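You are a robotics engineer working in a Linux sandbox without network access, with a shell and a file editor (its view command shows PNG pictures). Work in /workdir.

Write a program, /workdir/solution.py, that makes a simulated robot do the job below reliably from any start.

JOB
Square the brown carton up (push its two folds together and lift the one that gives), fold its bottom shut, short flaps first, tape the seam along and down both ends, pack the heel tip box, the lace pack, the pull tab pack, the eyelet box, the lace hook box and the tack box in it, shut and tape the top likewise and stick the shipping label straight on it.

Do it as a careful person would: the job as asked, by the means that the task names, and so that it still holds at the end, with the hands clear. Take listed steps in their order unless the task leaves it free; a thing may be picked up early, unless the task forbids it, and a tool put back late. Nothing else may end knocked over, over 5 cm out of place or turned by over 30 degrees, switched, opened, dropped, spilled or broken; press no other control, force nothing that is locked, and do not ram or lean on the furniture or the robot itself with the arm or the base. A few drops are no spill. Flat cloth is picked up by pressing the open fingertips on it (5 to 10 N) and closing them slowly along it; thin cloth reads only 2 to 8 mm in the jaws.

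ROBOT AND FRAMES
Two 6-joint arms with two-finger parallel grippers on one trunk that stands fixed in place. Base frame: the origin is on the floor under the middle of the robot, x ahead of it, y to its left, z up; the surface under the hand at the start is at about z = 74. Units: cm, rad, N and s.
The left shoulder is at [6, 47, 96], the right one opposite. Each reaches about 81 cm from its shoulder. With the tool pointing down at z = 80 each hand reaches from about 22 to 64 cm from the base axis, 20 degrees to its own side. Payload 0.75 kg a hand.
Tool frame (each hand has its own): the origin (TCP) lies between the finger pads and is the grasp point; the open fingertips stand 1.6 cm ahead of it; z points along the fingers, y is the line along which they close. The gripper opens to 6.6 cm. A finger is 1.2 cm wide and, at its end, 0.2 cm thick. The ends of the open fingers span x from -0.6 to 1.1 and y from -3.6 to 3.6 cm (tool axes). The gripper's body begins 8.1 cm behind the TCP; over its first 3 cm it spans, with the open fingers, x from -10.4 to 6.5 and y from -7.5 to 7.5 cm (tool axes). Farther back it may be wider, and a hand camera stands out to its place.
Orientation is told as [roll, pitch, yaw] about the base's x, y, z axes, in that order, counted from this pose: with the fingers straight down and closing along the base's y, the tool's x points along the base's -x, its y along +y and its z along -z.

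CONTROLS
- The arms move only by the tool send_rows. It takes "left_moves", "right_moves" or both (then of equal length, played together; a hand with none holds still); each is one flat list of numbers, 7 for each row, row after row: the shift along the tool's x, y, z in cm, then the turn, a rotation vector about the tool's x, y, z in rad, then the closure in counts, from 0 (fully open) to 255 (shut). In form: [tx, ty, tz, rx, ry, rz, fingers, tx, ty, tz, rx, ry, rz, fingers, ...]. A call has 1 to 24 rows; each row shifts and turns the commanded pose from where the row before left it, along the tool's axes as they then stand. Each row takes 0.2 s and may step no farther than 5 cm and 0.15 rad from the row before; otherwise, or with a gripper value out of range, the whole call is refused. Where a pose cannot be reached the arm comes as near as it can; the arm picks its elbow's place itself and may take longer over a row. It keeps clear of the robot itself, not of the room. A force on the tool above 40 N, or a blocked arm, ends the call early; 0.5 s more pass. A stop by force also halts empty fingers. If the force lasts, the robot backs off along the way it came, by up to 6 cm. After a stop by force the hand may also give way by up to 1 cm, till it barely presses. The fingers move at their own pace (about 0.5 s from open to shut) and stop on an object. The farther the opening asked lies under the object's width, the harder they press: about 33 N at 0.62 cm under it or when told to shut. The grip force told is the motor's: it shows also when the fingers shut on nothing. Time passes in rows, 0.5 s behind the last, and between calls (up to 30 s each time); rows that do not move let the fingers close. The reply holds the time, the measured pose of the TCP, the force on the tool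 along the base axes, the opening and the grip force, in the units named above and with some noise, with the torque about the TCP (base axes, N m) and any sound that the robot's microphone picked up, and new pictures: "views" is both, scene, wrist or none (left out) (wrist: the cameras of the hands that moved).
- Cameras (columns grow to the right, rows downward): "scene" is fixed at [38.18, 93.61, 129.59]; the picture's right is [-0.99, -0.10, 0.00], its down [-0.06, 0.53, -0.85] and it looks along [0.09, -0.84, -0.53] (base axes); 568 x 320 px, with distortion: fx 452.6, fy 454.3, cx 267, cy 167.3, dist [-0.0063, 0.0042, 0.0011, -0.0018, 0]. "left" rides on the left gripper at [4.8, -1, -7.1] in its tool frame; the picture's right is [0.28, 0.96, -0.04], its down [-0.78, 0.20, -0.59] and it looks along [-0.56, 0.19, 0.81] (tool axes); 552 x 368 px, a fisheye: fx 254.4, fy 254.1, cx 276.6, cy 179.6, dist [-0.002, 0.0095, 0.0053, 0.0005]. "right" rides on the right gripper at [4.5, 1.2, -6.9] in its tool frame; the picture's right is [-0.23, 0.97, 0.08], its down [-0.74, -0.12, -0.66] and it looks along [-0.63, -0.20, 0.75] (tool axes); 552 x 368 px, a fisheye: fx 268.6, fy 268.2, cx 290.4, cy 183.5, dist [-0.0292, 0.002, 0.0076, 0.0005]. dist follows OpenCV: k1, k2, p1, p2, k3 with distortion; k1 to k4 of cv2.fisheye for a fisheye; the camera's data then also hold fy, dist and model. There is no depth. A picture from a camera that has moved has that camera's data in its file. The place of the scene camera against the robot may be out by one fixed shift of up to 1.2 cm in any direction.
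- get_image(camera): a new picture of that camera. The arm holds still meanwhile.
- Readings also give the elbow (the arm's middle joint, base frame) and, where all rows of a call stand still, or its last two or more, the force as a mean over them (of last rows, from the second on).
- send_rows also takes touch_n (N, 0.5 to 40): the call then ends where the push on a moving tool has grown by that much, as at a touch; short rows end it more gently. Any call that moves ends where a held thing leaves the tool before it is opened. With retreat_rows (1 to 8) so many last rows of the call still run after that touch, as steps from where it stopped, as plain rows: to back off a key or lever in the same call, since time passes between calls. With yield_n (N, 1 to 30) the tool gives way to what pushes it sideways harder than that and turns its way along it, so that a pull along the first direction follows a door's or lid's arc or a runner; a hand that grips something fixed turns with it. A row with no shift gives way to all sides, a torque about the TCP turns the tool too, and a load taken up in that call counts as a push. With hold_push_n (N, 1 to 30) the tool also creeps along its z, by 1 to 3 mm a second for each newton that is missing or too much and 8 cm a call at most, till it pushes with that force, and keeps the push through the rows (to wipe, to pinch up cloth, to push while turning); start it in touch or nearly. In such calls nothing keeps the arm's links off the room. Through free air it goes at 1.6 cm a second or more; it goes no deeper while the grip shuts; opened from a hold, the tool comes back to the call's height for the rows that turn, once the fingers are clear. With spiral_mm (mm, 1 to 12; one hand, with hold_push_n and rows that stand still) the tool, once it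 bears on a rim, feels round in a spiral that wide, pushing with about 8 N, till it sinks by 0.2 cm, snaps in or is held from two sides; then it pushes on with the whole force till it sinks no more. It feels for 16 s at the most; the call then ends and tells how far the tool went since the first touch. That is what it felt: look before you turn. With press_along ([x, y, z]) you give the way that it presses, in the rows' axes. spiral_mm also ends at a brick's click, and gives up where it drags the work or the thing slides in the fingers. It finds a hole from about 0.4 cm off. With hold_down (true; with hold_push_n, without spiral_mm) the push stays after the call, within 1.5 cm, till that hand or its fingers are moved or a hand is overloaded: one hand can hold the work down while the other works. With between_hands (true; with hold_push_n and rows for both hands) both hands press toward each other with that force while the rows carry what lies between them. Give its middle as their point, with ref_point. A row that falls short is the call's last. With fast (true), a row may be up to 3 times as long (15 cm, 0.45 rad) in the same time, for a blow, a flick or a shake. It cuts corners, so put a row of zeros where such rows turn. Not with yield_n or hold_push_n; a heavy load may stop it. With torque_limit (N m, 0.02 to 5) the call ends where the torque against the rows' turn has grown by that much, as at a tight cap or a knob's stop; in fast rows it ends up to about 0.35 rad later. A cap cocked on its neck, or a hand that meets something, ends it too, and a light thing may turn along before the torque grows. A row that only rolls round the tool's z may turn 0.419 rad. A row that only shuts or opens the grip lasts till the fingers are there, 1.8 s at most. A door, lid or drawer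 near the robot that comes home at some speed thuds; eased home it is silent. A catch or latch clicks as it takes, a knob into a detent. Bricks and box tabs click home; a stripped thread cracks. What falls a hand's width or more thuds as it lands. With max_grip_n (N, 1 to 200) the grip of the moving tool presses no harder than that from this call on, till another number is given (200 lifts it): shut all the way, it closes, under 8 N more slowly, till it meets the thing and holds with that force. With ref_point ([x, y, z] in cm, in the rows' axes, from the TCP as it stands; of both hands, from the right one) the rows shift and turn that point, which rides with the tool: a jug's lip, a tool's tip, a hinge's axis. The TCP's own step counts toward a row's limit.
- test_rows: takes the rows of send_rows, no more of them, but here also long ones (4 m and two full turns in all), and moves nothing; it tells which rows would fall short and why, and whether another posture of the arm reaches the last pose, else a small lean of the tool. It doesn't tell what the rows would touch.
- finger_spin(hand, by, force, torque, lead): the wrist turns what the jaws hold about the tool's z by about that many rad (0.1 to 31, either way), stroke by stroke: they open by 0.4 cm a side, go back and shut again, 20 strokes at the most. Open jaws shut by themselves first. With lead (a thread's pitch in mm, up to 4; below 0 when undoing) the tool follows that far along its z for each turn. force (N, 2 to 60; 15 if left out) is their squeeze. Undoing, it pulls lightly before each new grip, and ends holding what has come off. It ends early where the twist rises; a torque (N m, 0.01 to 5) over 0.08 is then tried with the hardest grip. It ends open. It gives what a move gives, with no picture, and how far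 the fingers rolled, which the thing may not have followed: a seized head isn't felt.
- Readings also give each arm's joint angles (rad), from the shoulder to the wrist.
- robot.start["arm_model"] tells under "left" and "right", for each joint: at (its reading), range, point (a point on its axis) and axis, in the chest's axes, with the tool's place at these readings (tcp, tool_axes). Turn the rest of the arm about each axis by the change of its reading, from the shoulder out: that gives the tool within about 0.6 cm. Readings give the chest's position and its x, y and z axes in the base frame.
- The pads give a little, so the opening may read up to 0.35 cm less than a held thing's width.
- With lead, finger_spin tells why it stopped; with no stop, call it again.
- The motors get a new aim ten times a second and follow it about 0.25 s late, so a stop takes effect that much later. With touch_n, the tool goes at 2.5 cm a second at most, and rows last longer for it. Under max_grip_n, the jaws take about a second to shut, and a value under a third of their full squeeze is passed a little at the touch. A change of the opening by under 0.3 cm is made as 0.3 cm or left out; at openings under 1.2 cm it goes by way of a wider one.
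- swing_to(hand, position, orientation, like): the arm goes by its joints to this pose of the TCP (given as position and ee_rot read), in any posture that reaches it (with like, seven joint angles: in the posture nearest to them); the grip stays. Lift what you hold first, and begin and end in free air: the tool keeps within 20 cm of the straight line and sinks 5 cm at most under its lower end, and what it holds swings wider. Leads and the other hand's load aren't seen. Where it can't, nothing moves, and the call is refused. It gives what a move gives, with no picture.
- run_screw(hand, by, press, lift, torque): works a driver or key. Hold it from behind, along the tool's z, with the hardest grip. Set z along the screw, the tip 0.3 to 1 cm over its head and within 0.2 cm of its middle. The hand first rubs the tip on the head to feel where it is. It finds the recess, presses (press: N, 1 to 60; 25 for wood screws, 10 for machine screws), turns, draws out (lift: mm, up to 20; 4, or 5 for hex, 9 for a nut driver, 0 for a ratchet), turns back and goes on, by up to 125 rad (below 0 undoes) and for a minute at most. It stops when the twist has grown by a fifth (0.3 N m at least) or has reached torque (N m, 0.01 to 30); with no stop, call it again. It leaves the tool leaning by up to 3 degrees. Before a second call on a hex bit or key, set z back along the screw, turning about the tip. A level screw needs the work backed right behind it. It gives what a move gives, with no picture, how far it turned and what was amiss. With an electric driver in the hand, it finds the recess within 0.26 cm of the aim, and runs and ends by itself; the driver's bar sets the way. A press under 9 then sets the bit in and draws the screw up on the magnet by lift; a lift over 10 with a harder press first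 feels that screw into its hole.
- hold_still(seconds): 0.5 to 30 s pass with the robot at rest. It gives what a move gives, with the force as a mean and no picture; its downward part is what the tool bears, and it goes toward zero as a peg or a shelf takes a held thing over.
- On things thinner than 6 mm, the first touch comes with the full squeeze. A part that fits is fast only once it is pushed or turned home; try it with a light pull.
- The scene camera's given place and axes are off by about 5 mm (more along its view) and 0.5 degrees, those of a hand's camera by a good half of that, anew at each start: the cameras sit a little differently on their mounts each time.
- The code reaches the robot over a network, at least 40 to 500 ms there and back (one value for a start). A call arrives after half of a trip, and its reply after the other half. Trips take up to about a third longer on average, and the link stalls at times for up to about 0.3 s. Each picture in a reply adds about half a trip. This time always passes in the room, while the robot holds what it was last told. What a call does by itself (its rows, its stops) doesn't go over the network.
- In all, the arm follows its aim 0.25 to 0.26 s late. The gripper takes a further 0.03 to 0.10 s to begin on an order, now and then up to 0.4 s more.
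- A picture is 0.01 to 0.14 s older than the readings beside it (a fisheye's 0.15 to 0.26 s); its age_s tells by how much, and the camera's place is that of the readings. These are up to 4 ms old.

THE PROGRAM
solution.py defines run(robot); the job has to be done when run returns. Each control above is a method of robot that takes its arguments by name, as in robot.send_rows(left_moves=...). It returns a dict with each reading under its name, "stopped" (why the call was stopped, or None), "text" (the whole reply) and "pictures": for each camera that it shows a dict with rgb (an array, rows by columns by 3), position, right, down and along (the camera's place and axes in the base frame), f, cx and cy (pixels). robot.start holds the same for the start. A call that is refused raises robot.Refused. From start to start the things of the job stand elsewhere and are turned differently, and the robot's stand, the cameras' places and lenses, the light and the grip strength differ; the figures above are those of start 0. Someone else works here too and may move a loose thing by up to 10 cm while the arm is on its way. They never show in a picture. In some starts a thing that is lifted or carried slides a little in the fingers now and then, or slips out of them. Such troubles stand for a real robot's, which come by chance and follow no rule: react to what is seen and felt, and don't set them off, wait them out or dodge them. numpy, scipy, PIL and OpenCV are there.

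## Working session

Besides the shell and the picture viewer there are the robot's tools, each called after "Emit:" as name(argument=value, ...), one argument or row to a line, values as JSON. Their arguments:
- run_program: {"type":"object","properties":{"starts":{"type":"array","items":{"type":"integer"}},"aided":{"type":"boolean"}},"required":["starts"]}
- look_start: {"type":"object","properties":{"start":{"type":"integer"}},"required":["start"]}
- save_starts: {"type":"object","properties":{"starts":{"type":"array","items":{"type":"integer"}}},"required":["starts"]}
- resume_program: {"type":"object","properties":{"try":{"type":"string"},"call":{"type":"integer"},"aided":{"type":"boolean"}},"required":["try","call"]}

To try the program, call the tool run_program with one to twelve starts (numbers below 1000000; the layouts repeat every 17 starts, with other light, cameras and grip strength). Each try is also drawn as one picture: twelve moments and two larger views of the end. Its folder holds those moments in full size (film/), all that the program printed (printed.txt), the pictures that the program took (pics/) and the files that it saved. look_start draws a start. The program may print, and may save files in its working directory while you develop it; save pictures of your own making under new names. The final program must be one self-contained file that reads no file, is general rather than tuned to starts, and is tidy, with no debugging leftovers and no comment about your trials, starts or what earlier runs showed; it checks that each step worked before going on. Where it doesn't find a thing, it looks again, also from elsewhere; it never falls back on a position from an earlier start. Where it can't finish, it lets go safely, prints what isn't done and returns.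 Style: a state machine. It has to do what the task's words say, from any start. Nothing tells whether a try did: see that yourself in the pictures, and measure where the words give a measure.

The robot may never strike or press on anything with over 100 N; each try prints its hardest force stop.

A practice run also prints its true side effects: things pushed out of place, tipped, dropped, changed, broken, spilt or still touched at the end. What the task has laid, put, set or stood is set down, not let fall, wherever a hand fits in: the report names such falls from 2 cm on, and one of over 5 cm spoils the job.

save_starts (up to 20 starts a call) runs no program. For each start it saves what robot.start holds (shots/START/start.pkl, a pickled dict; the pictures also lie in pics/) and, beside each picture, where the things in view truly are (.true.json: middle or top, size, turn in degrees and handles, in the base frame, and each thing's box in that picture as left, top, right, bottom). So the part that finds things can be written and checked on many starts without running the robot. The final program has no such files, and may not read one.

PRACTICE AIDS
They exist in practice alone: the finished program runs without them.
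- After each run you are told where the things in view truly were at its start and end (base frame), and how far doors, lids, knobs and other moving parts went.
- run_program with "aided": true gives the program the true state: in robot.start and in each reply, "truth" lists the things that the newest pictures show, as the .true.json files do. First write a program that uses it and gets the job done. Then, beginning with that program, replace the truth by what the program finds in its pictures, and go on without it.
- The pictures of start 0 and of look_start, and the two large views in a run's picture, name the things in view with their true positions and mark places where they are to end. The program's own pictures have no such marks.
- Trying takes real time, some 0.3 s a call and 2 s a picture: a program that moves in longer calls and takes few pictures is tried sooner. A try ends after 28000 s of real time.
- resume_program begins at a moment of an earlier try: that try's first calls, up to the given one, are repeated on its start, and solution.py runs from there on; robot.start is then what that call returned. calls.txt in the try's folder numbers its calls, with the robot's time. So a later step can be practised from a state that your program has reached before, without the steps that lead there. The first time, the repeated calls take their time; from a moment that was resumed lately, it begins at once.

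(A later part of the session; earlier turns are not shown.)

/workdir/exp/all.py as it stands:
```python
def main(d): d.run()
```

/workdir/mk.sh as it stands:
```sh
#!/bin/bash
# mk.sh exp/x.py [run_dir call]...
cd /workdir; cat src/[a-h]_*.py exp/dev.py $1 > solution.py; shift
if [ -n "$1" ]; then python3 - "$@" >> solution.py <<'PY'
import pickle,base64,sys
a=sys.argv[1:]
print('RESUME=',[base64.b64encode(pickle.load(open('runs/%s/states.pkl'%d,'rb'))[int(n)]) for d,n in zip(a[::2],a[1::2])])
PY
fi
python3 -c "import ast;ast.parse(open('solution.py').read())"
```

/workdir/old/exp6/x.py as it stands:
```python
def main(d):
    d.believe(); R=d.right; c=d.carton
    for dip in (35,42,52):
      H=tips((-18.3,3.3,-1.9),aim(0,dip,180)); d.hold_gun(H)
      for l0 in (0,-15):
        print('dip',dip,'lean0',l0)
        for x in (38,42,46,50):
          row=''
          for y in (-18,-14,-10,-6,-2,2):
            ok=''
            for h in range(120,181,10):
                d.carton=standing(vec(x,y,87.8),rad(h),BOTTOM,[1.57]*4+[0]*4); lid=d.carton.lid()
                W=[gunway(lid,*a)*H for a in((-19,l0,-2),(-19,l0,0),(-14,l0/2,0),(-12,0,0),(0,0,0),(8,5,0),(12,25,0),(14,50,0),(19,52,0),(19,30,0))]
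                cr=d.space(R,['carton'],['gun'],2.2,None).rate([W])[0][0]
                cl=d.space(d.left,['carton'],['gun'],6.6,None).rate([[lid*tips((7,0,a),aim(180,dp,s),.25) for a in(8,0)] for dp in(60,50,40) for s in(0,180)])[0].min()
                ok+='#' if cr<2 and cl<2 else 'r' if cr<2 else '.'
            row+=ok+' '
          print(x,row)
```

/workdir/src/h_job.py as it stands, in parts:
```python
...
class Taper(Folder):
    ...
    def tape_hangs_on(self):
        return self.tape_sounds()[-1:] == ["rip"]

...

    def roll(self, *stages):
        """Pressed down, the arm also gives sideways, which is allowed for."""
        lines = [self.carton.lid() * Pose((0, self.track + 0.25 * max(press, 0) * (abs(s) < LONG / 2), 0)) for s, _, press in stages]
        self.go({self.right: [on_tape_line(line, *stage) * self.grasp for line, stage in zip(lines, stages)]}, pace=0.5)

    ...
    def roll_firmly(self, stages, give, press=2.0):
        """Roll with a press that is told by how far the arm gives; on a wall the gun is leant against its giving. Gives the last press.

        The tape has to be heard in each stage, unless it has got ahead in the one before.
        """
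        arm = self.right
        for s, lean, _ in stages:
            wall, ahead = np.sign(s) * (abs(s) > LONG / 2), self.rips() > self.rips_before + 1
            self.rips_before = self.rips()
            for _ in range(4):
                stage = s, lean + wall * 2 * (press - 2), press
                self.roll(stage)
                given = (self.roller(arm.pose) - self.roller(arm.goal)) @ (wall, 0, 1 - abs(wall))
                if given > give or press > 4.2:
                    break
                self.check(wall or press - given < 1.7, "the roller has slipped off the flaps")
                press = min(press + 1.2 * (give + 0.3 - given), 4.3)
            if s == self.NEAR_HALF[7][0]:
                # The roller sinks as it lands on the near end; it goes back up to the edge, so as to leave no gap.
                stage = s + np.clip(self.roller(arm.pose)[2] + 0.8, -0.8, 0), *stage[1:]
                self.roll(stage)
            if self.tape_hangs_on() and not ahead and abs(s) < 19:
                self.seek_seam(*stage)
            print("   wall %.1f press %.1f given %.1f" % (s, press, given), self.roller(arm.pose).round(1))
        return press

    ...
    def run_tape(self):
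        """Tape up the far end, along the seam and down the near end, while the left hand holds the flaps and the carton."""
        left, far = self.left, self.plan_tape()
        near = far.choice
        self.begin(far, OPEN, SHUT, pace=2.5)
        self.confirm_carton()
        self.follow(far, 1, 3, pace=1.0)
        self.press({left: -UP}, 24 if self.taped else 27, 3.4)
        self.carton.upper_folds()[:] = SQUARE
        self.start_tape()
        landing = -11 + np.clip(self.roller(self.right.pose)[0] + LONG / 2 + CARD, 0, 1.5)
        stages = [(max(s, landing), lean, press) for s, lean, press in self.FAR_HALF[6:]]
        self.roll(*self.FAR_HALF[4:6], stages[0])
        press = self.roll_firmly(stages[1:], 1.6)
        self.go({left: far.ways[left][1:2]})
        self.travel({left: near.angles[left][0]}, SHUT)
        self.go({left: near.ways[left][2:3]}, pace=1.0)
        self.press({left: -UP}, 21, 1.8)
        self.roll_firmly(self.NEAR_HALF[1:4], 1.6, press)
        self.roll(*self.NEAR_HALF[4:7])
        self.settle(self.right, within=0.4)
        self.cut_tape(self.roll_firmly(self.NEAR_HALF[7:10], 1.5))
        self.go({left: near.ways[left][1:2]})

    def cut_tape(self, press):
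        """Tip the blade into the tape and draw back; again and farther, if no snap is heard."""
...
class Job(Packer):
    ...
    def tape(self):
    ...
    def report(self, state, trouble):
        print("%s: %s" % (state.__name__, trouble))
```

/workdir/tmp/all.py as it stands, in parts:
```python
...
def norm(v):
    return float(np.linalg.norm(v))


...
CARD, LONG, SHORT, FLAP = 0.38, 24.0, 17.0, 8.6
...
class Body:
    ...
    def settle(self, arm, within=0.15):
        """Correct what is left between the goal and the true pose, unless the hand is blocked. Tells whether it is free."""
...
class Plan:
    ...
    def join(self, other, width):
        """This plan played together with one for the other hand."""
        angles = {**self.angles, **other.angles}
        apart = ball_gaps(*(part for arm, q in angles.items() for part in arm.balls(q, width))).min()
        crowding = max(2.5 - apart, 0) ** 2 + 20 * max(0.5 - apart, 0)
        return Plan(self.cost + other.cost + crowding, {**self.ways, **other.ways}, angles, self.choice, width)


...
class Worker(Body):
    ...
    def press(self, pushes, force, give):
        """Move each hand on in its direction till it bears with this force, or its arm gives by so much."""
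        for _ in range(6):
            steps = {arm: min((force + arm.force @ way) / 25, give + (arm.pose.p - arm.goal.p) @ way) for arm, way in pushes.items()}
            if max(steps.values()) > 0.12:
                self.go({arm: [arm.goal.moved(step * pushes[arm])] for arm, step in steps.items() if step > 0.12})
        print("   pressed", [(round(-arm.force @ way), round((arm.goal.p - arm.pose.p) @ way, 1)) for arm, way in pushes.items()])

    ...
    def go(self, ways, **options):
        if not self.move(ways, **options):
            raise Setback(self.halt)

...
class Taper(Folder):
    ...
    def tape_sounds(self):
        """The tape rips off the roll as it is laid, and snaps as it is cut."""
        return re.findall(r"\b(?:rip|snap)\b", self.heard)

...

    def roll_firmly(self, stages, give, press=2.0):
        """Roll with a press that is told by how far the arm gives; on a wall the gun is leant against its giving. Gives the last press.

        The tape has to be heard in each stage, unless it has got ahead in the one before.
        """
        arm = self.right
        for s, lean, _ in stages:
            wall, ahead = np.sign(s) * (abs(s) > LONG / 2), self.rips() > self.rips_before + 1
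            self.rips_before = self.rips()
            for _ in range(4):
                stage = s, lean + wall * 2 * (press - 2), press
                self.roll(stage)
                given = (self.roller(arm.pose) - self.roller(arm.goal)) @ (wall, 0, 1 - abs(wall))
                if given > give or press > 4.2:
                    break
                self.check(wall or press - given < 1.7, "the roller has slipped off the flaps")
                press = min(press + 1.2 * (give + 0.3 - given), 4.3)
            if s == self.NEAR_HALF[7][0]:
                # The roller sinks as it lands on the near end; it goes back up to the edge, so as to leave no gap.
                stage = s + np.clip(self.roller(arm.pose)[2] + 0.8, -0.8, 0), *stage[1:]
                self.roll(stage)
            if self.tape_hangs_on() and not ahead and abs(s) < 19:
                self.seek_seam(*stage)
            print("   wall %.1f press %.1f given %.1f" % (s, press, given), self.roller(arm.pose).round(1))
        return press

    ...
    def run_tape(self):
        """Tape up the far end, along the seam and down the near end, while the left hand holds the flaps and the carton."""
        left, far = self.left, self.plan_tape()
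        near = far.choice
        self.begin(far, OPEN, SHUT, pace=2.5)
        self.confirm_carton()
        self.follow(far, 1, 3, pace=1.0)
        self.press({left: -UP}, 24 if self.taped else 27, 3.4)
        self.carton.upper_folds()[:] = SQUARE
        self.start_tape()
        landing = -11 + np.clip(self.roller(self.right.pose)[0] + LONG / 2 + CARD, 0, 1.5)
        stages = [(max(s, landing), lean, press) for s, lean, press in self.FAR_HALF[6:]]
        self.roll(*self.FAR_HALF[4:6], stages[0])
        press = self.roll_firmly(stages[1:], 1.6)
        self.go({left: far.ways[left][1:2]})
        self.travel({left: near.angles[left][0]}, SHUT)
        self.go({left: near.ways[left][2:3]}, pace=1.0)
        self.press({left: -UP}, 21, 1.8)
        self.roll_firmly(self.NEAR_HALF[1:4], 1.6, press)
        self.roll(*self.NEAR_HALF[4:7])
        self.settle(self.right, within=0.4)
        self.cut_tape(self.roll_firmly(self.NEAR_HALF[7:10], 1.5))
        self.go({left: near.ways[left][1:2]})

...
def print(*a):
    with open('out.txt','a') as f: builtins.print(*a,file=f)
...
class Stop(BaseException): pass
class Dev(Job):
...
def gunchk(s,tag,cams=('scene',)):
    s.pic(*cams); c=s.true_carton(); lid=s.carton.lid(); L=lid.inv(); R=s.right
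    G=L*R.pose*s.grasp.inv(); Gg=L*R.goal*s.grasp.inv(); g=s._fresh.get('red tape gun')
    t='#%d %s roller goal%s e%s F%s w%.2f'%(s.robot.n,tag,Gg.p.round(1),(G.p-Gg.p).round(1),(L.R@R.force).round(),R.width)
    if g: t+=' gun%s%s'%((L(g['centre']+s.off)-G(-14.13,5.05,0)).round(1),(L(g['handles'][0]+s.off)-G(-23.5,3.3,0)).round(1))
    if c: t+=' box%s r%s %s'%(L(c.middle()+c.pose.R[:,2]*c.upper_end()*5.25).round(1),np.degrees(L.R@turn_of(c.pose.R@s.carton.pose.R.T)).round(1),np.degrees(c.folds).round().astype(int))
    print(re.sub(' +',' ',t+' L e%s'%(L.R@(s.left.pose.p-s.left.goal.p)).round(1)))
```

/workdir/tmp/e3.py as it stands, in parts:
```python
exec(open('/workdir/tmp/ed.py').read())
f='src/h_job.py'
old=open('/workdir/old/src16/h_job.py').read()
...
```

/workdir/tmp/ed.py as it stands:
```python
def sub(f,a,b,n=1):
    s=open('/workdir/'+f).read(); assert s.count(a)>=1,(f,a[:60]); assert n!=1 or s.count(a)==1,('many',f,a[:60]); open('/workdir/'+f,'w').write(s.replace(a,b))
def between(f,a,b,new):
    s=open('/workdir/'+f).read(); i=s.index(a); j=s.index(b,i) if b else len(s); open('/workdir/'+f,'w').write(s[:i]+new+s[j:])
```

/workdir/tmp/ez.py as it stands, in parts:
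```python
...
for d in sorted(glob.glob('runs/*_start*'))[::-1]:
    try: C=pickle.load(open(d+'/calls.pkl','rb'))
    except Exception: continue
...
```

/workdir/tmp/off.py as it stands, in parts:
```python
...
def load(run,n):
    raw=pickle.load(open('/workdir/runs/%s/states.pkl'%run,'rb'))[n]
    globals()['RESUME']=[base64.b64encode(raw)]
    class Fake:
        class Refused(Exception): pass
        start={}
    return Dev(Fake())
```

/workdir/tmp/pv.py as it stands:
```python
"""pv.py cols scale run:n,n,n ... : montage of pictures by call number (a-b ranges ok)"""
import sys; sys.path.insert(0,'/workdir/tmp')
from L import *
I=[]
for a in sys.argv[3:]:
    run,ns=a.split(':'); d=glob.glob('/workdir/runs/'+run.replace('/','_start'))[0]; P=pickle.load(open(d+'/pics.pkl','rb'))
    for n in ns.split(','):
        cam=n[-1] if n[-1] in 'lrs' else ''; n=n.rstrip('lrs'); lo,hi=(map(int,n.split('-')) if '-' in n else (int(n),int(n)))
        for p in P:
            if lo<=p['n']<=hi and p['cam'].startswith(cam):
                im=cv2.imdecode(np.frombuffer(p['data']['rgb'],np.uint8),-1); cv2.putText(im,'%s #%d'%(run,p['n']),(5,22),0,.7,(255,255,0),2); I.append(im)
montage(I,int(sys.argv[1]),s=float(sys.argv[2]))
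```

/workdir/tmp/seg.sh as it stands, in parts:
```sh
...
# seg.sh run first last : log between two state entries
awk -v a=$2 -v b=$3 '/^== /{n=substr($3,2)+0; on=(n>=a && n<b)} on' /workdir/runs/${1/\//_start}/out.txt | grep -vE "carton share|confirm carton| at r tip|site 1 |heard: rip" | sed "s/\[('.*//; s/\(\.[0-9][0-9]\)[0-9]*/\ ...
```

```bash
cd /workdir && f(){ grep "wall 1\|TXT\|rock\|   tape\|^!!" | sed 's/np.float64//g;s/   TXT [0-9]* heard://;s/ \+/ /g;s/ press /p/;s/ given /g/;s/wall //' | cut -c1-80 | tr '\n' ';'; echo; echo; }; cat runs/144_start351/out.txt | f; sed -n '/== turn/,/== pack/p' runs/143_start354/out.txt | cut -c1-150 | grep -v "share\|TXT"; grep "begin pack_item\|   pack \|^!!" runs/143_start354/out.txt | cut -c1-100 | grep -v "begin"
```

```text
 TXT 459 left hand out of reach, approached as far as the arm can: row 6 (row 6:; rip; snap, rip; rip; rip; rip; rip; rip; rip; rip, rip; rip, rip; 11.0p2.0g2.0 [10.6 -0.4 1.2]; snap; 15.2p4.0g1.6 [11.1 -0.2 -1.1]; 17.3p4.3g1.6 [10.9 -0.4 -3.2]; 19.5p4.3g1.6 [10.8 -0.4 -5.2]; tape [(1.0), (1.0), (0.125)];!! #526 tape the tape does not run along the seam and down both ends [('tape', 2;

== turn #233 t572 real716 cpu68
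   site 72 2.885162215331075
   shift to [ 45.68  11.   -76.16]
   #233 begin shift cost 1.7 choice 4 ['l', 'r']
       seen  (46.1 11.4 88.9) yaw -73.9 up -1.00 corner 89.0 [90 90 89 90]
   #243 begin turn_over cost inf choice [<<run_path>.Carton  []
!! #243 turn the hands have no room to work [('turn', 2389), ('turn_over', 1765), ('begin', 2533), ('begin', 1260), ('check', 1218)]
   #243 at l tip[ 37.7  21.8 111.7] e[0.13 0.12 0.01] F[16. -8.  9.] w6.56
   #243 at r tip[ 29.1   2.2 107.2] e[-0.02  0.19 -0.27] F[ -5. -15.  -7.] w6.59
       seen  (46.2 11.4 88.9) yaw -73.8 up -1.00 corner 89.0 [90 90 89 90]
== turn #251 t606 real758 cpu73
   site 73 3.8264975697397867
   shift to [ 45.89   6.53 -76.41]
   #251 begin shift cost 2.4 choice 4 ['l', 'r']
       seen  (46.2 6.8 88.9) yaw -75.3 up -1.00 corner 89.2 [89 90 88 90]
   #261 begin turn_over cost 3.0 choice [<<run_path>.Carton  ['l', 'r']
   pressed [(23, np.float64(0.9)), (14, np.float64(1.5))]
       seen  (47.0 6.9 80.7) yaw -75.2 up 1.00 corner 90.0 [ 3  2 -1 -1]
== pack #277 t666 real831 cpu82
   pack heel tip box 51 -20 2.1488733472165915 0.5338878372846229
!! #300 pack stopped in row 3 (left hand): the held thing left the tool; the commanded pose i [('pac
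   pack heel tip box 50 -20 3.0233789724294295 0.3188573781227044
   pack lace pack 94 32 4.082699203616556 0.29658031420553677
   pack pull tab pack 95 32 26.05147692686824 4.427738573967933
   pack pull tab pack 20 -28 28.7635996879916 0.8152795769914866
   pack pull tab pack 20 -28 28.404297205278567 0.8228113697721195
   pack eyelet box 22 -24 0.5474737911756558 1.050177677838683
   pack lace hook box 92 20 0.43517648835075523 0.3347985406414006
   pack tack box 86 16 1.9474855481975004 0.3664393440871302
   pack pull tab pack 24 -24 7.005589636923758 0.2599135093105421
```

```bash
cd /workdir && cat > tmp/nw.py <<'E'
from L import *
import re
for run in sys.argv[1:]:
    d='/workdir/runs/'+run.replace('/','_start'); C=pickle.load(open(d+'/calls.pkl','rb')); S={}
    for l in open(d+'/out.txt'):
        m=re.match(r'\s+TXT (\d+) heard: (.*)',l)
        if m: S[int(m[1])]=''.join(w[0] for w in re.findall('rip|snap',m[2]))
    on=False; out=[]
    for i,c in enumerate(C):
        if 'settle' in c[4] and any('roll' in x[4] for x in C[i-1:i]) : a=i-3
        elif 'cut_tape' in c[4] and 'cut_tape' not in C[i-1][4]:
            print(run,' ; '.join('%d %s z%.1f/%.1f F%d %s'%(x[0],x[4][0][:6],x[5]['right'][0][2],x[5]['right'][1][2],norm(x[5]['right'][2]),S.get(x[0],'')) for x in C[i-12:i+1]))
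E
cd tmp; python3 nw.py 144/351 143/351; cd ..; grep -n "GUN_PLATE =\|^ROLLER\|BLADE" src/b_model.py; python3 tmp/pv.py 2 1 144/351:525-526
```

```text
144/351 496 run_ta z102.5/100.5 F15 r ; 497 run_ta z102.6/100.6 F15 rr ; 498 run_ta z102.7/100.6 F6 rr ; 499 tape z101.4/101.5 F16  ; 500 tape z96.0/96.2 F16  ; 501 run_ta z95.3/95.4 F4  ; 502 run_ta z94.7/94.9 F7 s ; 503 run_ta z94.6/94.5 F7  ; 504 run_ta z94.7/94.9 F18  ; 505 run_ta z92.5/92.4 F9  ; 506 run_ta z92.4/92.2 F6  ; 507 run_ta z90.4/90.0 F10  ; 508 run_ta z96.2/95.3 F17 
143/351 201 tape z110.8/108.7 F15  ; 202 run_ta z110.9/108.7 F15 r ; 203 run_ta z110.9/108.7 F17 r ; 204 run_ta z110.9/108.8 F11 r ; 205 tape z109.6/109.7 F19 r ; 206 tape z104.3/104.4 F18  ; 207 run_ta z103.1/103.6 F21  ; 208 run_ta z102.8/103.0 F6 r ; 209 run_ta z102.4/102.7 F9 r ; 210 run_ta z102.3/102.6 F6  ; 211 run_ta z100.4/100.5 F9 s ; 212 run_ta z98.3/98.3 F9  ; 213 run_ta z104.5/103.5 F15 
143/351 495 run_ta z102.2/100.3 F12 rr ; 496 tape z101.1/101.2 F17  ; 497 tape z96.0/96.0 F16  ; 498 run_ta z95.0/95.2 F5  ; 499 run_ta z94.5/94.7 F4  ; 500 run_ta z94.4/94.5 F7  ; 501 run_ta z92.3/92.4 F9  ; 502 roll_f z92.3/92.4 F17  ; 503 roll_f z92.4/92.4 F23  ; 504 roll_f z92.3/92.4 F15  ; 505 roll_f z92.5/92.4 F24 sr ; 506 run_ta z90.1/90.2 F8 r ; 507 run_ta z95.9/95.0 F17 s
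143/351 576 tape z102.1/100.1 F14  ; 577 tape z102.1/100.1 F14  ; 578 run_ta z102.1/100.1 F15 r ; 579 run_ta z102.2/100.1 F13 r ; 580 run_ta z102.2/100.2 F5 rr ; 581 tape z101.0/101.2 F16  ; 582 tape z95.8/96.0 F15  ; 583 run_ta z94.8/95.2 F6  ; 584 run_ta z94.4/94.6 F7  ; 585 run_ta z94.4/94.4 F10  ; 586 run_ta z92.3/92.3 F10 srsr ; 587 run_ta z90.1/90.1 F11 r ; 588 run_ta z95.8/94.9 F13 s
143/351 653 tape z102.3/100.1 F14  ; 654 tape z102.3/100.1 F14  ; 655 run_ta z102.2/100.1 F15 r ; 656 run_ta z102.3/100.1 F12 r ; 657 run_ta z102.4/100.2 F11 rr ; 658 tape z101.0/101.2 F16  ; 659 tape z95.9/96.0 F15  ; 660 run_ta z95.1/95.2 F4 r ; 661 run_ta z94.6/94.8 F6  ; 662 run_ta z94.3/94.5 F6  ; 663 run_ta z92.3/92.4 F9 rsr ; 664 run_ta z90.2/90.2 F7 r ; 665 run_ta z95.8/94.9 F18 s
182:ROLLER, HUB = 1.2, 3.78
188:GUN_PLATE = [(Pose((-13.3, 4.0, -2.8)), (5, 3, 0.1)), (Pose((-6, 2.8, -2.8), rz(-0.45)), (4.5, 1.7, 0.1))]
```

View /workdir/tmp/m.png

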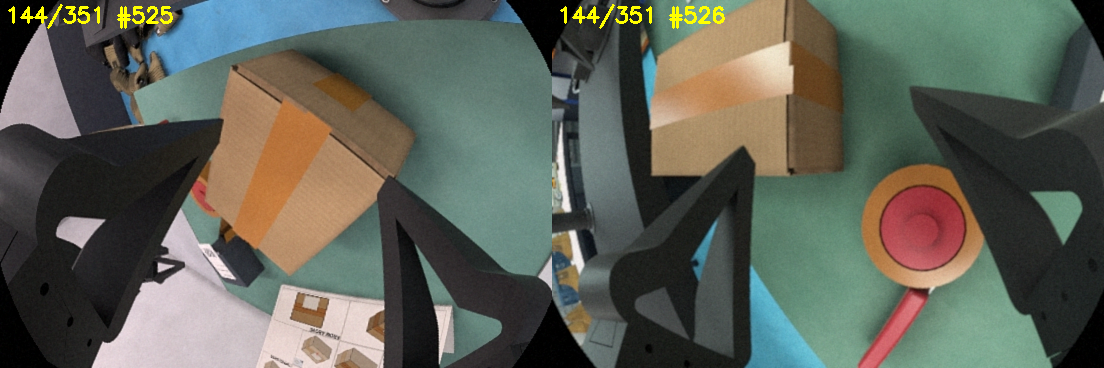

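```bash
cd /workdir && cat > exp/one2.py <<'E'
def main(d):
    d.TRIES=1; d.give_up=lambda:None; d.snap=lambda:None
    roll=d.roll
    def r(*st):
        roll(*st)
        if st[-1][0]>10: gunchk(d,'%.1f/%.1f'%(st[-1][0],st[-1][2]),('scene','left','right'))
    Dev.roll=lambda s,*st: r(*st)
    def stop(*a): raise Stop()
    Dev.cut_tape=stop
    d.run()
E
./mk.sh exp/one2.py 143_start351 446
```

```text
(no output)
```

Emit:
resume_program(
  try="143_start351",
  call=446,
  aided=true,
)

```text
start 351: the program ran to its end; ended at 1197 s after 96 calls; force stops 0; side effects: order carton front top is still touched; order gun is still touched; picture: runs/145_start351/film.png
truly, at the start (base frame, cm): brown carton middle [37.2, 7.3, 73.2], turned -60.0 degrees; heel tip box middle [36.0, 38.8, 75.3], turned -174.0 degrees; brown carton inside top [33.3, 5.0, 81.9], turned -60.0 degrees; lace pack middle [46.0, 40.8, 75.0], turned 178.0 degrees; pull tab pack middle [37.1, 47.8, 74.8], turned -163.0 degrees; eyelet box middle [46.6, 50.5, 75.1], turned -10.0 degrees; lace hook box middle [47.6, 33.8, 75.1], turned 79.0 degrees; tack box middle [37.7, 31.2, 75.0], turned -37.0 degrees; shipping label middle [73.4, -31.1, 80.6], turned -56.0 degrees; brown carton left bottom flap middle [27.6, 5.8, 73.9], turned to 0.0 degrees (shut 90.0, open 0.0); brown carton front bottom flap middle [29.1, 2.5, 73.2], turned to 0.0 degrees (shut 90.0, open 0.0); spares board middle [42.2, 40.8, 73.3], turned 8.0 degrees; brown carton left wall middle [35.4, 10.3, 73.9], turned to 2.0 degrees (shut 90.0, open 0.0); brown carton back bottom flap middle [37.7, -12.1, 74.2], turned to 0.0 degrees (shut 90.0, open 0.0); brown carton back wall middle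 [45.8, -7.4, 74.2], turned to 178.0 degrees (shut 90.0, open 0.0); brown carton left top flap middle [43.2, 14.8, 73.9], turned to 0.0 degrees (shut 90.0, open 0.0)
truly, at the end (base frame, cm): brown carton middle [43.9, -0.3, 78.3], turned -27.0 degrees; shipping label middle [73.4, -31.1, 80.6], turned -56.0 degrees; brown carton front top flap middle [41.9, -4.2, 83.4], turned to 90.3 degrees (shut 90.0, open 0.0); red tape gun middle [21.7, 1.7, 88.9], turned -34.0 degrees; brown carton back top flap middle [38.2, -12.1, 83.4], turned to 90.2 degrees (shut 90.0, open 0.0); brown carton right top flap middle [47.0, -11.9, 83.0], turned to 90.0 degrees (shut 90.0, open 0.0); brown carton front bottom flap middle [41.9, -4.2, 73.2], turned to 90.0 degrees (shut 90.0, open 0.0); brown carton right wall middle [50.9, -13.8, 78.3], turned to 88.5 degrees (shut 90.0, open 0.0); brown carton back bottom flap middle [38.2, -12.1, 73.2], turned to 90.0 degrees (shut 90.0, open 0.0); brown carton back wall middle [36.2, -16.0, 78.3], turned to 91.5 degrees (shut 90.0, open 0.0); carton leaflet middle [78.2, 6.6, 86.3], turned -61.0 degrees; spares board middle [42.2, 40.7, 73.3], turned 8.0 degrees; label feeder middle [75.6, -29.7, 76.8], turned -56.0 degrees
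truly, parts that move: brown carton left bottom flap turns from 90 (shut) to 0 (open) degrees: 0 at the start, 0 to 89.7 on the way, 89.7 at the end; brown carton front bottom flap turns from 90 (shut) to 0 (open) degrees: 0 at the start, 0 to 90 on the way, 90 at the end; brown carton left wall turns from 90 (shut) to 0 (open) degrees: 2 at the start, 2 to 88.5 on the way, 88.5 at the end; brown carton back bottom flap turns from 90 (shut) to 0 (open) degrees: 0 at the start, 0 to 90 on the way, 90 at the end; brown carton back wall turns from 90 (shut) to 0 (open) degrees: 178 at the start, 91.5 to 178 on the way, 91.5 at the end; brown carton left top flap turns from 90 (shut) to 0 (open) degrees: 0 at the start, 0 to 90 on the way, 90 at the end; brown carton back top flap turns from 90 (shut) to 0 (open) degrees: 53.1 at the start, 53.1 to 90.3 on the way, 90.2 at the end; brown carton front top flap turns from 90 (shut) to 0 (open) degrees: 52.7 at the start, 52.7 to 90.3 on the way, 90.3 at the end
```

```bash
cd /workdir && sed -n '/wall 7.4/,$p' runs/145_start351/out.txt | sed 's/\[90 90 .*\] L/L/' | cut -c1-200
```

```text
   wall 7.4 press 2.0 given 2.0 [ 7.1 -0.5  1.2]
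   TXT 494 heard: rip, rip
#497 11.0/2.0 roller goal[11. 0.5 -0.8] e[-0.4 -0.8 2. ] F[-4. 11. 1.] w2.18 gun[-0.1 0.4 -0.1][-0.1 -0.1 -0.1] box[ 0.2 -0.3 -0.1] r[ 0. -0. 0.8] L e[-0.4 0.1 1.8]
   wall 11.0 press 2.0 given 2.0 [10.6 -0.3  1.2]
#502 15.2/-0.5 roller goal[14.1 0. -0.8] e[ 0.2 -0.1 -0.1] F[-10. 12. -3.] w2.18 gun[-0.3 0.7 -0.1][-0.2 0.3 -0. ] box[ 0.2 -0.3 -0.1] r[-0. 0. 0.8] L e[-0.4 0.1 1.8]
#506 15.2/2.0 roller goal[11.6 0. -0.8] e[ 0.9 0.1 -0.4] F[ 5. -1. 2.] w2.37 gun[-0.2 0.7 -0.6][-0.8 0.3 0.5] box[ 0.2 -0.3 -0.1] r[-0.1 0.1 0.9] L e[-0.4 0.1 1.7]
#510 15.2/3.1 roller goal[10.5 0. -0.8] e[ 1.4 -0.2 -0.5] F[ 7. -2. 3.] w2.48 gun[-0.1 1.1 -1. ][-0.9 0.1 0.5] box[ 0.2 -0.3 -0.1] r[-0.1 0.1 0.9] L e[-0.4 0.1 1.7]
#514 15.2/3.6 roller goal[ 9.9 0. -0.8] e[ 1.7 -0.3 -0.7] F[7. 0. 2.] w2.48 gun[-0.1 1.1 -0.9][-0.9 0.2 0.5] box[-0.2 -0.3 -0.1] r[-0. 0.1 1.5] L e[-0.4 0.1 1.7]
#518 14.5/3.6 roller goal[ 9.9 0. -0.1] e[ 1.5 -0.2 -0.4] F[ 6. -1. -13.] w2.48 gun[-0. 1.1 -0.9][-0.9 0.1 0.5] box[-0.2 -0.3 -0.1] r[0. 0. 1.3] L e[-0.4 0.1 1.7]
   wall 15.2 press 3.6 given 1.7 [11.4 -0.2 -0.5]
#522 17.3/3.6 roller goal[ 9.9 0. -2.9] e[ 1.6 -0.2 -0.6] F[ 9. -1. 1.] w2.48 gun[-0.1 1.1 -0.9][-0.9 0.1 0.5] box[-0.3 -0.3 -0.1] r[-0. -0. 1.4] L e[-0.4 0.1 1.7]
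#526 17.3/-0.6 roller goal[14.2 0. -2.9] e[-0. -0.2 0. ] F[-12. 11. -1.] w2.46 gun[-0.1 1.2 -1. ][-0.8 0.2 0.4] box[-0.3 -0.3 -0.1] r[-0. 0. 1.4] L e[-0.4 0.1 1.7]
#530 17.3/3.6 roller goal[ 9.9 1.2 -2.9] e[ 1.5 -0.2 -0.3] F[ 17. -10. -9.] w2.46 gun[-0. 1.1 -0.9][-0.9 0.2 0.5] box[-0.3 -0.3 -0.1] r[0. 0. 1.4] L e[-0.4 0.1 1.7]
   rock 1.2
#534 17.3/-0.6 roller goal[14.2 1.2 -2.9] e[-0. -0.1 0. ] F[-11. 11. -1.] w2.46 gun[-0.1 1.2 -0.9][-0.8 0.2 0.5] box[-0.3 -0.3 -0.1] r[0. 0. 1.4] L e[-0.4 0.1 1.7]
   TXT 535 heard: snap, rip
#538 17.3/3.6 roller goal[ 9.9 -1.2 -2.9] e[ 1.5 -0.3 -0.3] F[ 18. -12. -10.] w2.46 gun[-0. 1.1 -0.9][-0.9 0.1 0.6] box[-0.3 -0.3 -0.1] r[0. 0. 1.4] L e[-0.4 0.1 1.7]
   rock -1.2
   wall 17.3 press 3.6 given 1.6 [11.5 -1.5 -3.3]
   TXT 539 heard: rip
#542 19.5/3.6 roller goal[ 9.9 -1.2 -5.1] e[ 1.6 -0.2 -0.7] F[8. 2. 2.] w2.47 gun[-0. 1. -0.9][-0.8 0. 0.5] box[-0.3 -0.3 -0.1] r[0. 0. 1.4] L e[-0.4 0.1 1.7]
   wall 19.5 press 3.6 given 1.6 [11.5 -1.4 -5.8]
END #542 t1196 real272
```

```bash
cd /workdir/tmp && cat > nw2.py <<'E'
from L import *
import re
R=[]
for d in sorted(glob.glob('/workdir/runs/*/calls.pkl')):
    run=d.split('/')[3]
    if int(run[:3])<int(sys.argv[1]): continue
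    C=pickle.load(open(d,'rb')); S={}
    for l in open(d[:-9]+'out.txt'):
        m=re.match(r'\s+TXT (\d+) heard: (.*)',l)
        if m: S[int(m[1])]=''.join(w[0] for w in re.findall('rip|snap',m[2]))
    for i,c in enumerate(C):
        if 'cut_tape' in c[4] and 'cut_tape' not in C[i-1][4]:
            j=i
            while 'roll_firmly' in C[j-1][4]: j-=1
            X=C[j:i]; w0=C[j-1][5]['right'][3]
            R.append((X[-1][5]['right'][3]-w0,run.replace('_start','/'),w0,' '.join('%d%s'%(round(100*(x[5]['right'][3]-w0)),S.get(x[0],'')) for x in X[:5])))
R.sort(); print(len(R),np.percentile([r[0] for r in R],[10,25,50,75,90]))
for r in R[-16:]: print(r[1],r[2],r[3])
E
python3 nw2.py 98
```

```text
Traceback (most recent call last):
  File "/workdir/tmp/nw2.py", line 16, in <module>
    R.append((X[-1][5]['right'][3]-w0,run.replace('_start','/'),w0,' '.join('%d%s'%(round(100*(x[5]['right'][3]-w0)),S.get(x[0],'')) for x in X[:5])))
              ~^^^^
IndexError: list index out of range
```

```bash
cd /workdir/tmp && sed -i 's/            R.append((X/            if X: R.append((X/' nw2.py && python3 nw2.py 98; cd ..; python3 tmp/pv.py 3 0.8 145/351:502r,514r,513l
```

```text
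39 [0.03 0.08 0.12 0.18 0.3 ]
107/328 2.18 6r 10 10 13r 13r
123/338 2.2 3 9r 13 13r 13
143/361 2.18 3r 9r 9 12r 12
105/315 2.17 3r 7 11r 15r 15
123/332 2.17 3r 9 9 12r 16
142/343 2.19 15 15r 15 16 16r
107/323 2.2 12 19r 19 19r 19sr
123/332 2.17 16r 16 19r 19sr
123/341 2.2 9 15r 18 21r 21
103/311 2.18 9r 12 16r 17r 17sr
143/351 2.18 20 28 29 29srsr 29r
143/351 2.18 19 32 32 32 30
107/323 2.2 12 19r 31 31 31r
143/351 2.18 19r 29 33 33rsr 33r
144/351 2.18 19 34s 38 39 41
143/351 2.18 15 32r 42r 43 47s
```

View /workdir/tmp/m.png

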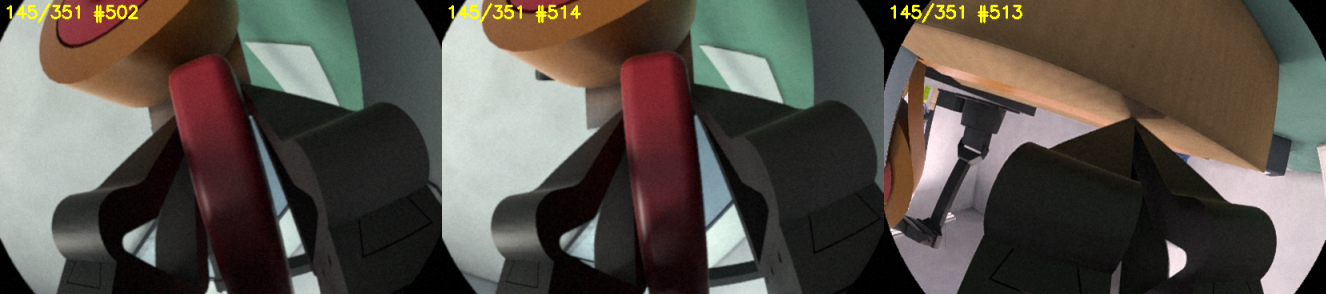

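```bash
cd /workdir && python3 - <<'E'
import sys; sys.path.insert(0,'tmp')
from ed import *
f='src/h_job.py'
between(f,'            if s == self.NEAR_HALF[7][0]:','            if self.tape_hangs_on() and not ahead','')
sub(f,'    def roll(self, *stages):','    def roll(self, *stages, higher=0):')
sub(f,'(abs(s) < LONG / 2), 0)) for s, _, press in stages]','(abs(s) < LONG / 2), higher)) for s, _, press in stages]')
sub(f,'''        self.roll(*self.NEAR_HALF[4:7])
        self.settle(self.right, within=0.4)
        self.cut_tape(self.roll_firmly(self.NEAR_HALF[7:10], 1.5))
        self.go({left: near.ways[left][1:2]})
''','''        self.cut_tape(self.roll_firmly(self.NEAR_HALF[7:10], 1.5, self.round_edge()))
        self.go({left: near.ways[left][1:2]})

    def round_edge(self):
        """Bring the roller onto the near end, and press till the tape takes. Gives the press.

        The press may pry the jaws open, which turns the roller down and aside; the hand makes up for that.
        """
        arm, (s, lean, press) = self.right, self.NEAR_HALF[7]
        self.roll(*self.NEAR_HALF[4:7])
        self.settle(arm, within=0.4)
        width, track, rips = arm.width, self.track, self.rips()
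        self.roll((s, lean, press))
        while self.rips() == rips and press < 3.4:
            pried = np.clip(arm.width - width, 0, 0.4)
            self.track, press = track - 4 * pried, press + 0.5
            self.roll((s, lean + 2 * (press - 2), press), higher=7 * pried)
            print("   pried %.2f" % pried)
        return press
''')
E
cat > exp/one3.py <<'E'
def main(d):
    d.snap=lambda:None
    for k in range(3):
        was=set(d.taped)
        try: d.tape()
        except Setback as e: d.report(d.tape,e)
        d.taped=was
E
./mk.sh exp/one3.py 143_start351 446 142_start343 153
```

```text
(no output)
```

Emit:
resume_program(
  try="143_start351",
  call=446,
  aided=true,
)

```text
start 351: the program ran to its end; ended at 1535 s after 222 calls; force stops 0; side effects: none; picture: runs/146_start351/film.png
truly, at the start (base frame, cm): brown carton middle [37.2, 7.3, 73.2], turned -60.0 degrees; heel tip box middle [36.0, 38.8, 75.3], turned -174.0 degrees; brown carton inside top [33.3, 5.0, 81.9], turned -60.0 degrees; lace pack middle [46.0, 40.8, 75.0], turned 178.0 degrees; pull tab pack middle [37.1, 47.8, 74.8], turned -163.0 degrees; eyelet box middle [46.6, 50.5, 75.1], turned -10.0 degrees; lace hook box middle [47.6, 33.8, 75.1], turned 79.0 degrees; tack box middle [37.7, 31.2, 75.0], turned -37.0 degrees; shipping label middle [73.4, -31.1, 80.6], turned -56.0 degrees; brown carton left bottom flap middle [27.6, 5.8, 73.9], turned to 0.0 degrees (shut 90.0, open 0.0); brown carton front bottom flap middle [29.1, 2.5, 73.2], turned to 0.0 degrees (shut 90.0, open 0.0); spares board middle [42.2, 40.8, 73.3], turned 8.0 degrees; brown carton left wall middle [35.4, 10.3, 73.9], turned to 2.0 degrees (shut 90.0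, open 0.0); brown carton back bottom flap middle [37.7, -12.1, 74.2], turned to 0.0 degrees (shut 90.0, open 0.0); brown carton back wall middle [45.8, -7.4, 74.2], turned to 178.0 degrees (shut 90.0, open 0.0); brown carton left top flap middle [43.2, 14.8, 73.9], turned to 0.0 degrees (shut 90.0, open 0.0)
truly, at the end (base frame, cm): brown carton middle [44.7, -0.4, 78.3], turned -25.0 degrees; shipping label middle [73.4, -31.1, 80.6], turned -56.0 degrees; brown carton left top flap middle [34.1, -4.9, 83.0], turned to 90.0 degrees (shut 90.0, open 0.0); brown carton right top flap middle [48.2, -11.8, 83.0], turned to 90.0 degrees (shut 90.0, open 0.0); brown carton right wall middle [52.2, -13.6, 78.3], turned to 88.6 degrees (shut 90.0, open 0.0); brown carton left wall middle [30.1, -3.2, 78.3], turned to 88.6 degrees (shut 90.0, open 0.0); red tape gun middle [50.5, -33.4, 76.0], turned 39.0 degrees; brown carton back top flap middle [39.5, -12.4, 83.4], turned to 90.1 degrees (shut 90.0, open 0.0); brown carton front top flap middle [42.9, -4.3, 83.4], turned to 90.3 degrees (shut 90.0, open 0.0); brown carton back wall middle [37.6, -16.3, 78.3], turned to 91.4 degrees (shut 90.0, open 0.0); label feeder middle [75.6, -29.7, 76.8], turned -56.0 degrees; brown carton back bottom flap middle [39.5, -12.4, 73.2], turned to 90.0 degrees (shut 90.0, open 0.0); carton leaflet middle [78.2, 6.6, 86.3], turned -61.0 degrees
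truly, parts that move: brown carton left bottom flap turns from 90 (shut) to 0 (open) degrees: 0 at the start, 0 to 0 on the way, 0 at the end; brown carton front bottom flap turns from 90 (shut) to 0 (open) degrees: 0 at the start, 0 to 90 on the way, 90 at the end; brown carton left wall turns from 90 (shut) to 0 (open) degrees: 2 at the start, 2 to 88.6 on the way, 88.6 at the end; brown carton back bottom flap turns from 90 (shut) to 0 (open) degrees: 0 at the start, 0 to 90 on the way, 90 at the end; brown carton back wall turns from 90 (shut) to 0 (open) degrees: 178 at the start, 91.4 to 178 on the way, 91.4 at the end; brown carton left top flap turns from 90 (shut) to 0 (open) degrees: 0 at the start, 0 to 90 on the way, 90 at the end; brown carton back top flap turns from 90 (shut) to 0 (open) degrees: 53.1 at the start, 53.1 to 90.3 on the way, 90.1 at the end; brown carton front top flap turns from 90 (shut) to 0 (open) degrees: 52.7 at the start, 52.7 to 90.3 on the way, 90.3 at the end
```

```bash
cd /workdir && cat > tmp/nw.sh <<'E'
sed -n '/wall 11/,/   tape \[/p;/^!!/p' $1/out.txt | grep "wall 1\|TXT\|rock\|   tape\|^!!\|pried" | sed 's/np.float64//g;s/   TXT [0-9]* heard://;s/ \+/ /g;s/ press /p/;s/ given /g/;s/wall //' | cut -c1-80 | tr '\n' ';' | sed 's/ 11.0p/\n11.0p/g'; echo
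E
bash tmp/nw.sh runs/146_start351
```

```text
11.0p2.0g2.1 [10.5 -0.3 1.3]; pried 0.19; rip; pried 0.26; rip; 15.2p3.6g1.8 [11.7 -1.3 -1.6]; rip, snap, rip; 17.3p3.6g1.8 [11.7 -1.3 -3.6]; rip; 19.5p3.6g1.7 [11.7 -1.4 -5.9]; snap; tape [(1.0), (1.0), (1.0)];
11.0p2.0g2.1 [10.7 -0.4 1.3]; rip; 15.2p3.8g1.7 [11.5 -0.3 -1.7]; rip, snap, rip; 17.3p3.8g1.7 [11.5 -0.3 -3.6]; rip; 19.5p3.8g1.7 [11.5 -0.3 -5.9]; snap; tape [(1.0), (1.0), (1.0)];
11.0p2.0g2.0 [10.8 -0.3 1.2]; pried 0.19; rip; pried 0.26; rip; 15.2p3.7g1.5 [11.4 -1.1 -1.6]; rip, snap, rip; 17.3p4.1g1.6 [11.1 -1.2 -3.7]; rip; 19.5p4.1g1.5 [11. -1.1 -5.7]; snap; tape [(1.0), (1.0), (1.0)];
```

```bash
cd /workdir && python3 final.py && cp solution.py old/final_147.py && rm -rf old/src19 && cp -r src old/src19 && grep -n "print(" solution.py; python3 -m pyflakes solution.py 2>&1 | head
```

```text
2629 lines; longest 120
2604:        print("Not done: " + self.undone())
2624:        print("%s: %s" % (state.__name__, trouble))
python3.13: No module named pyflakes
```

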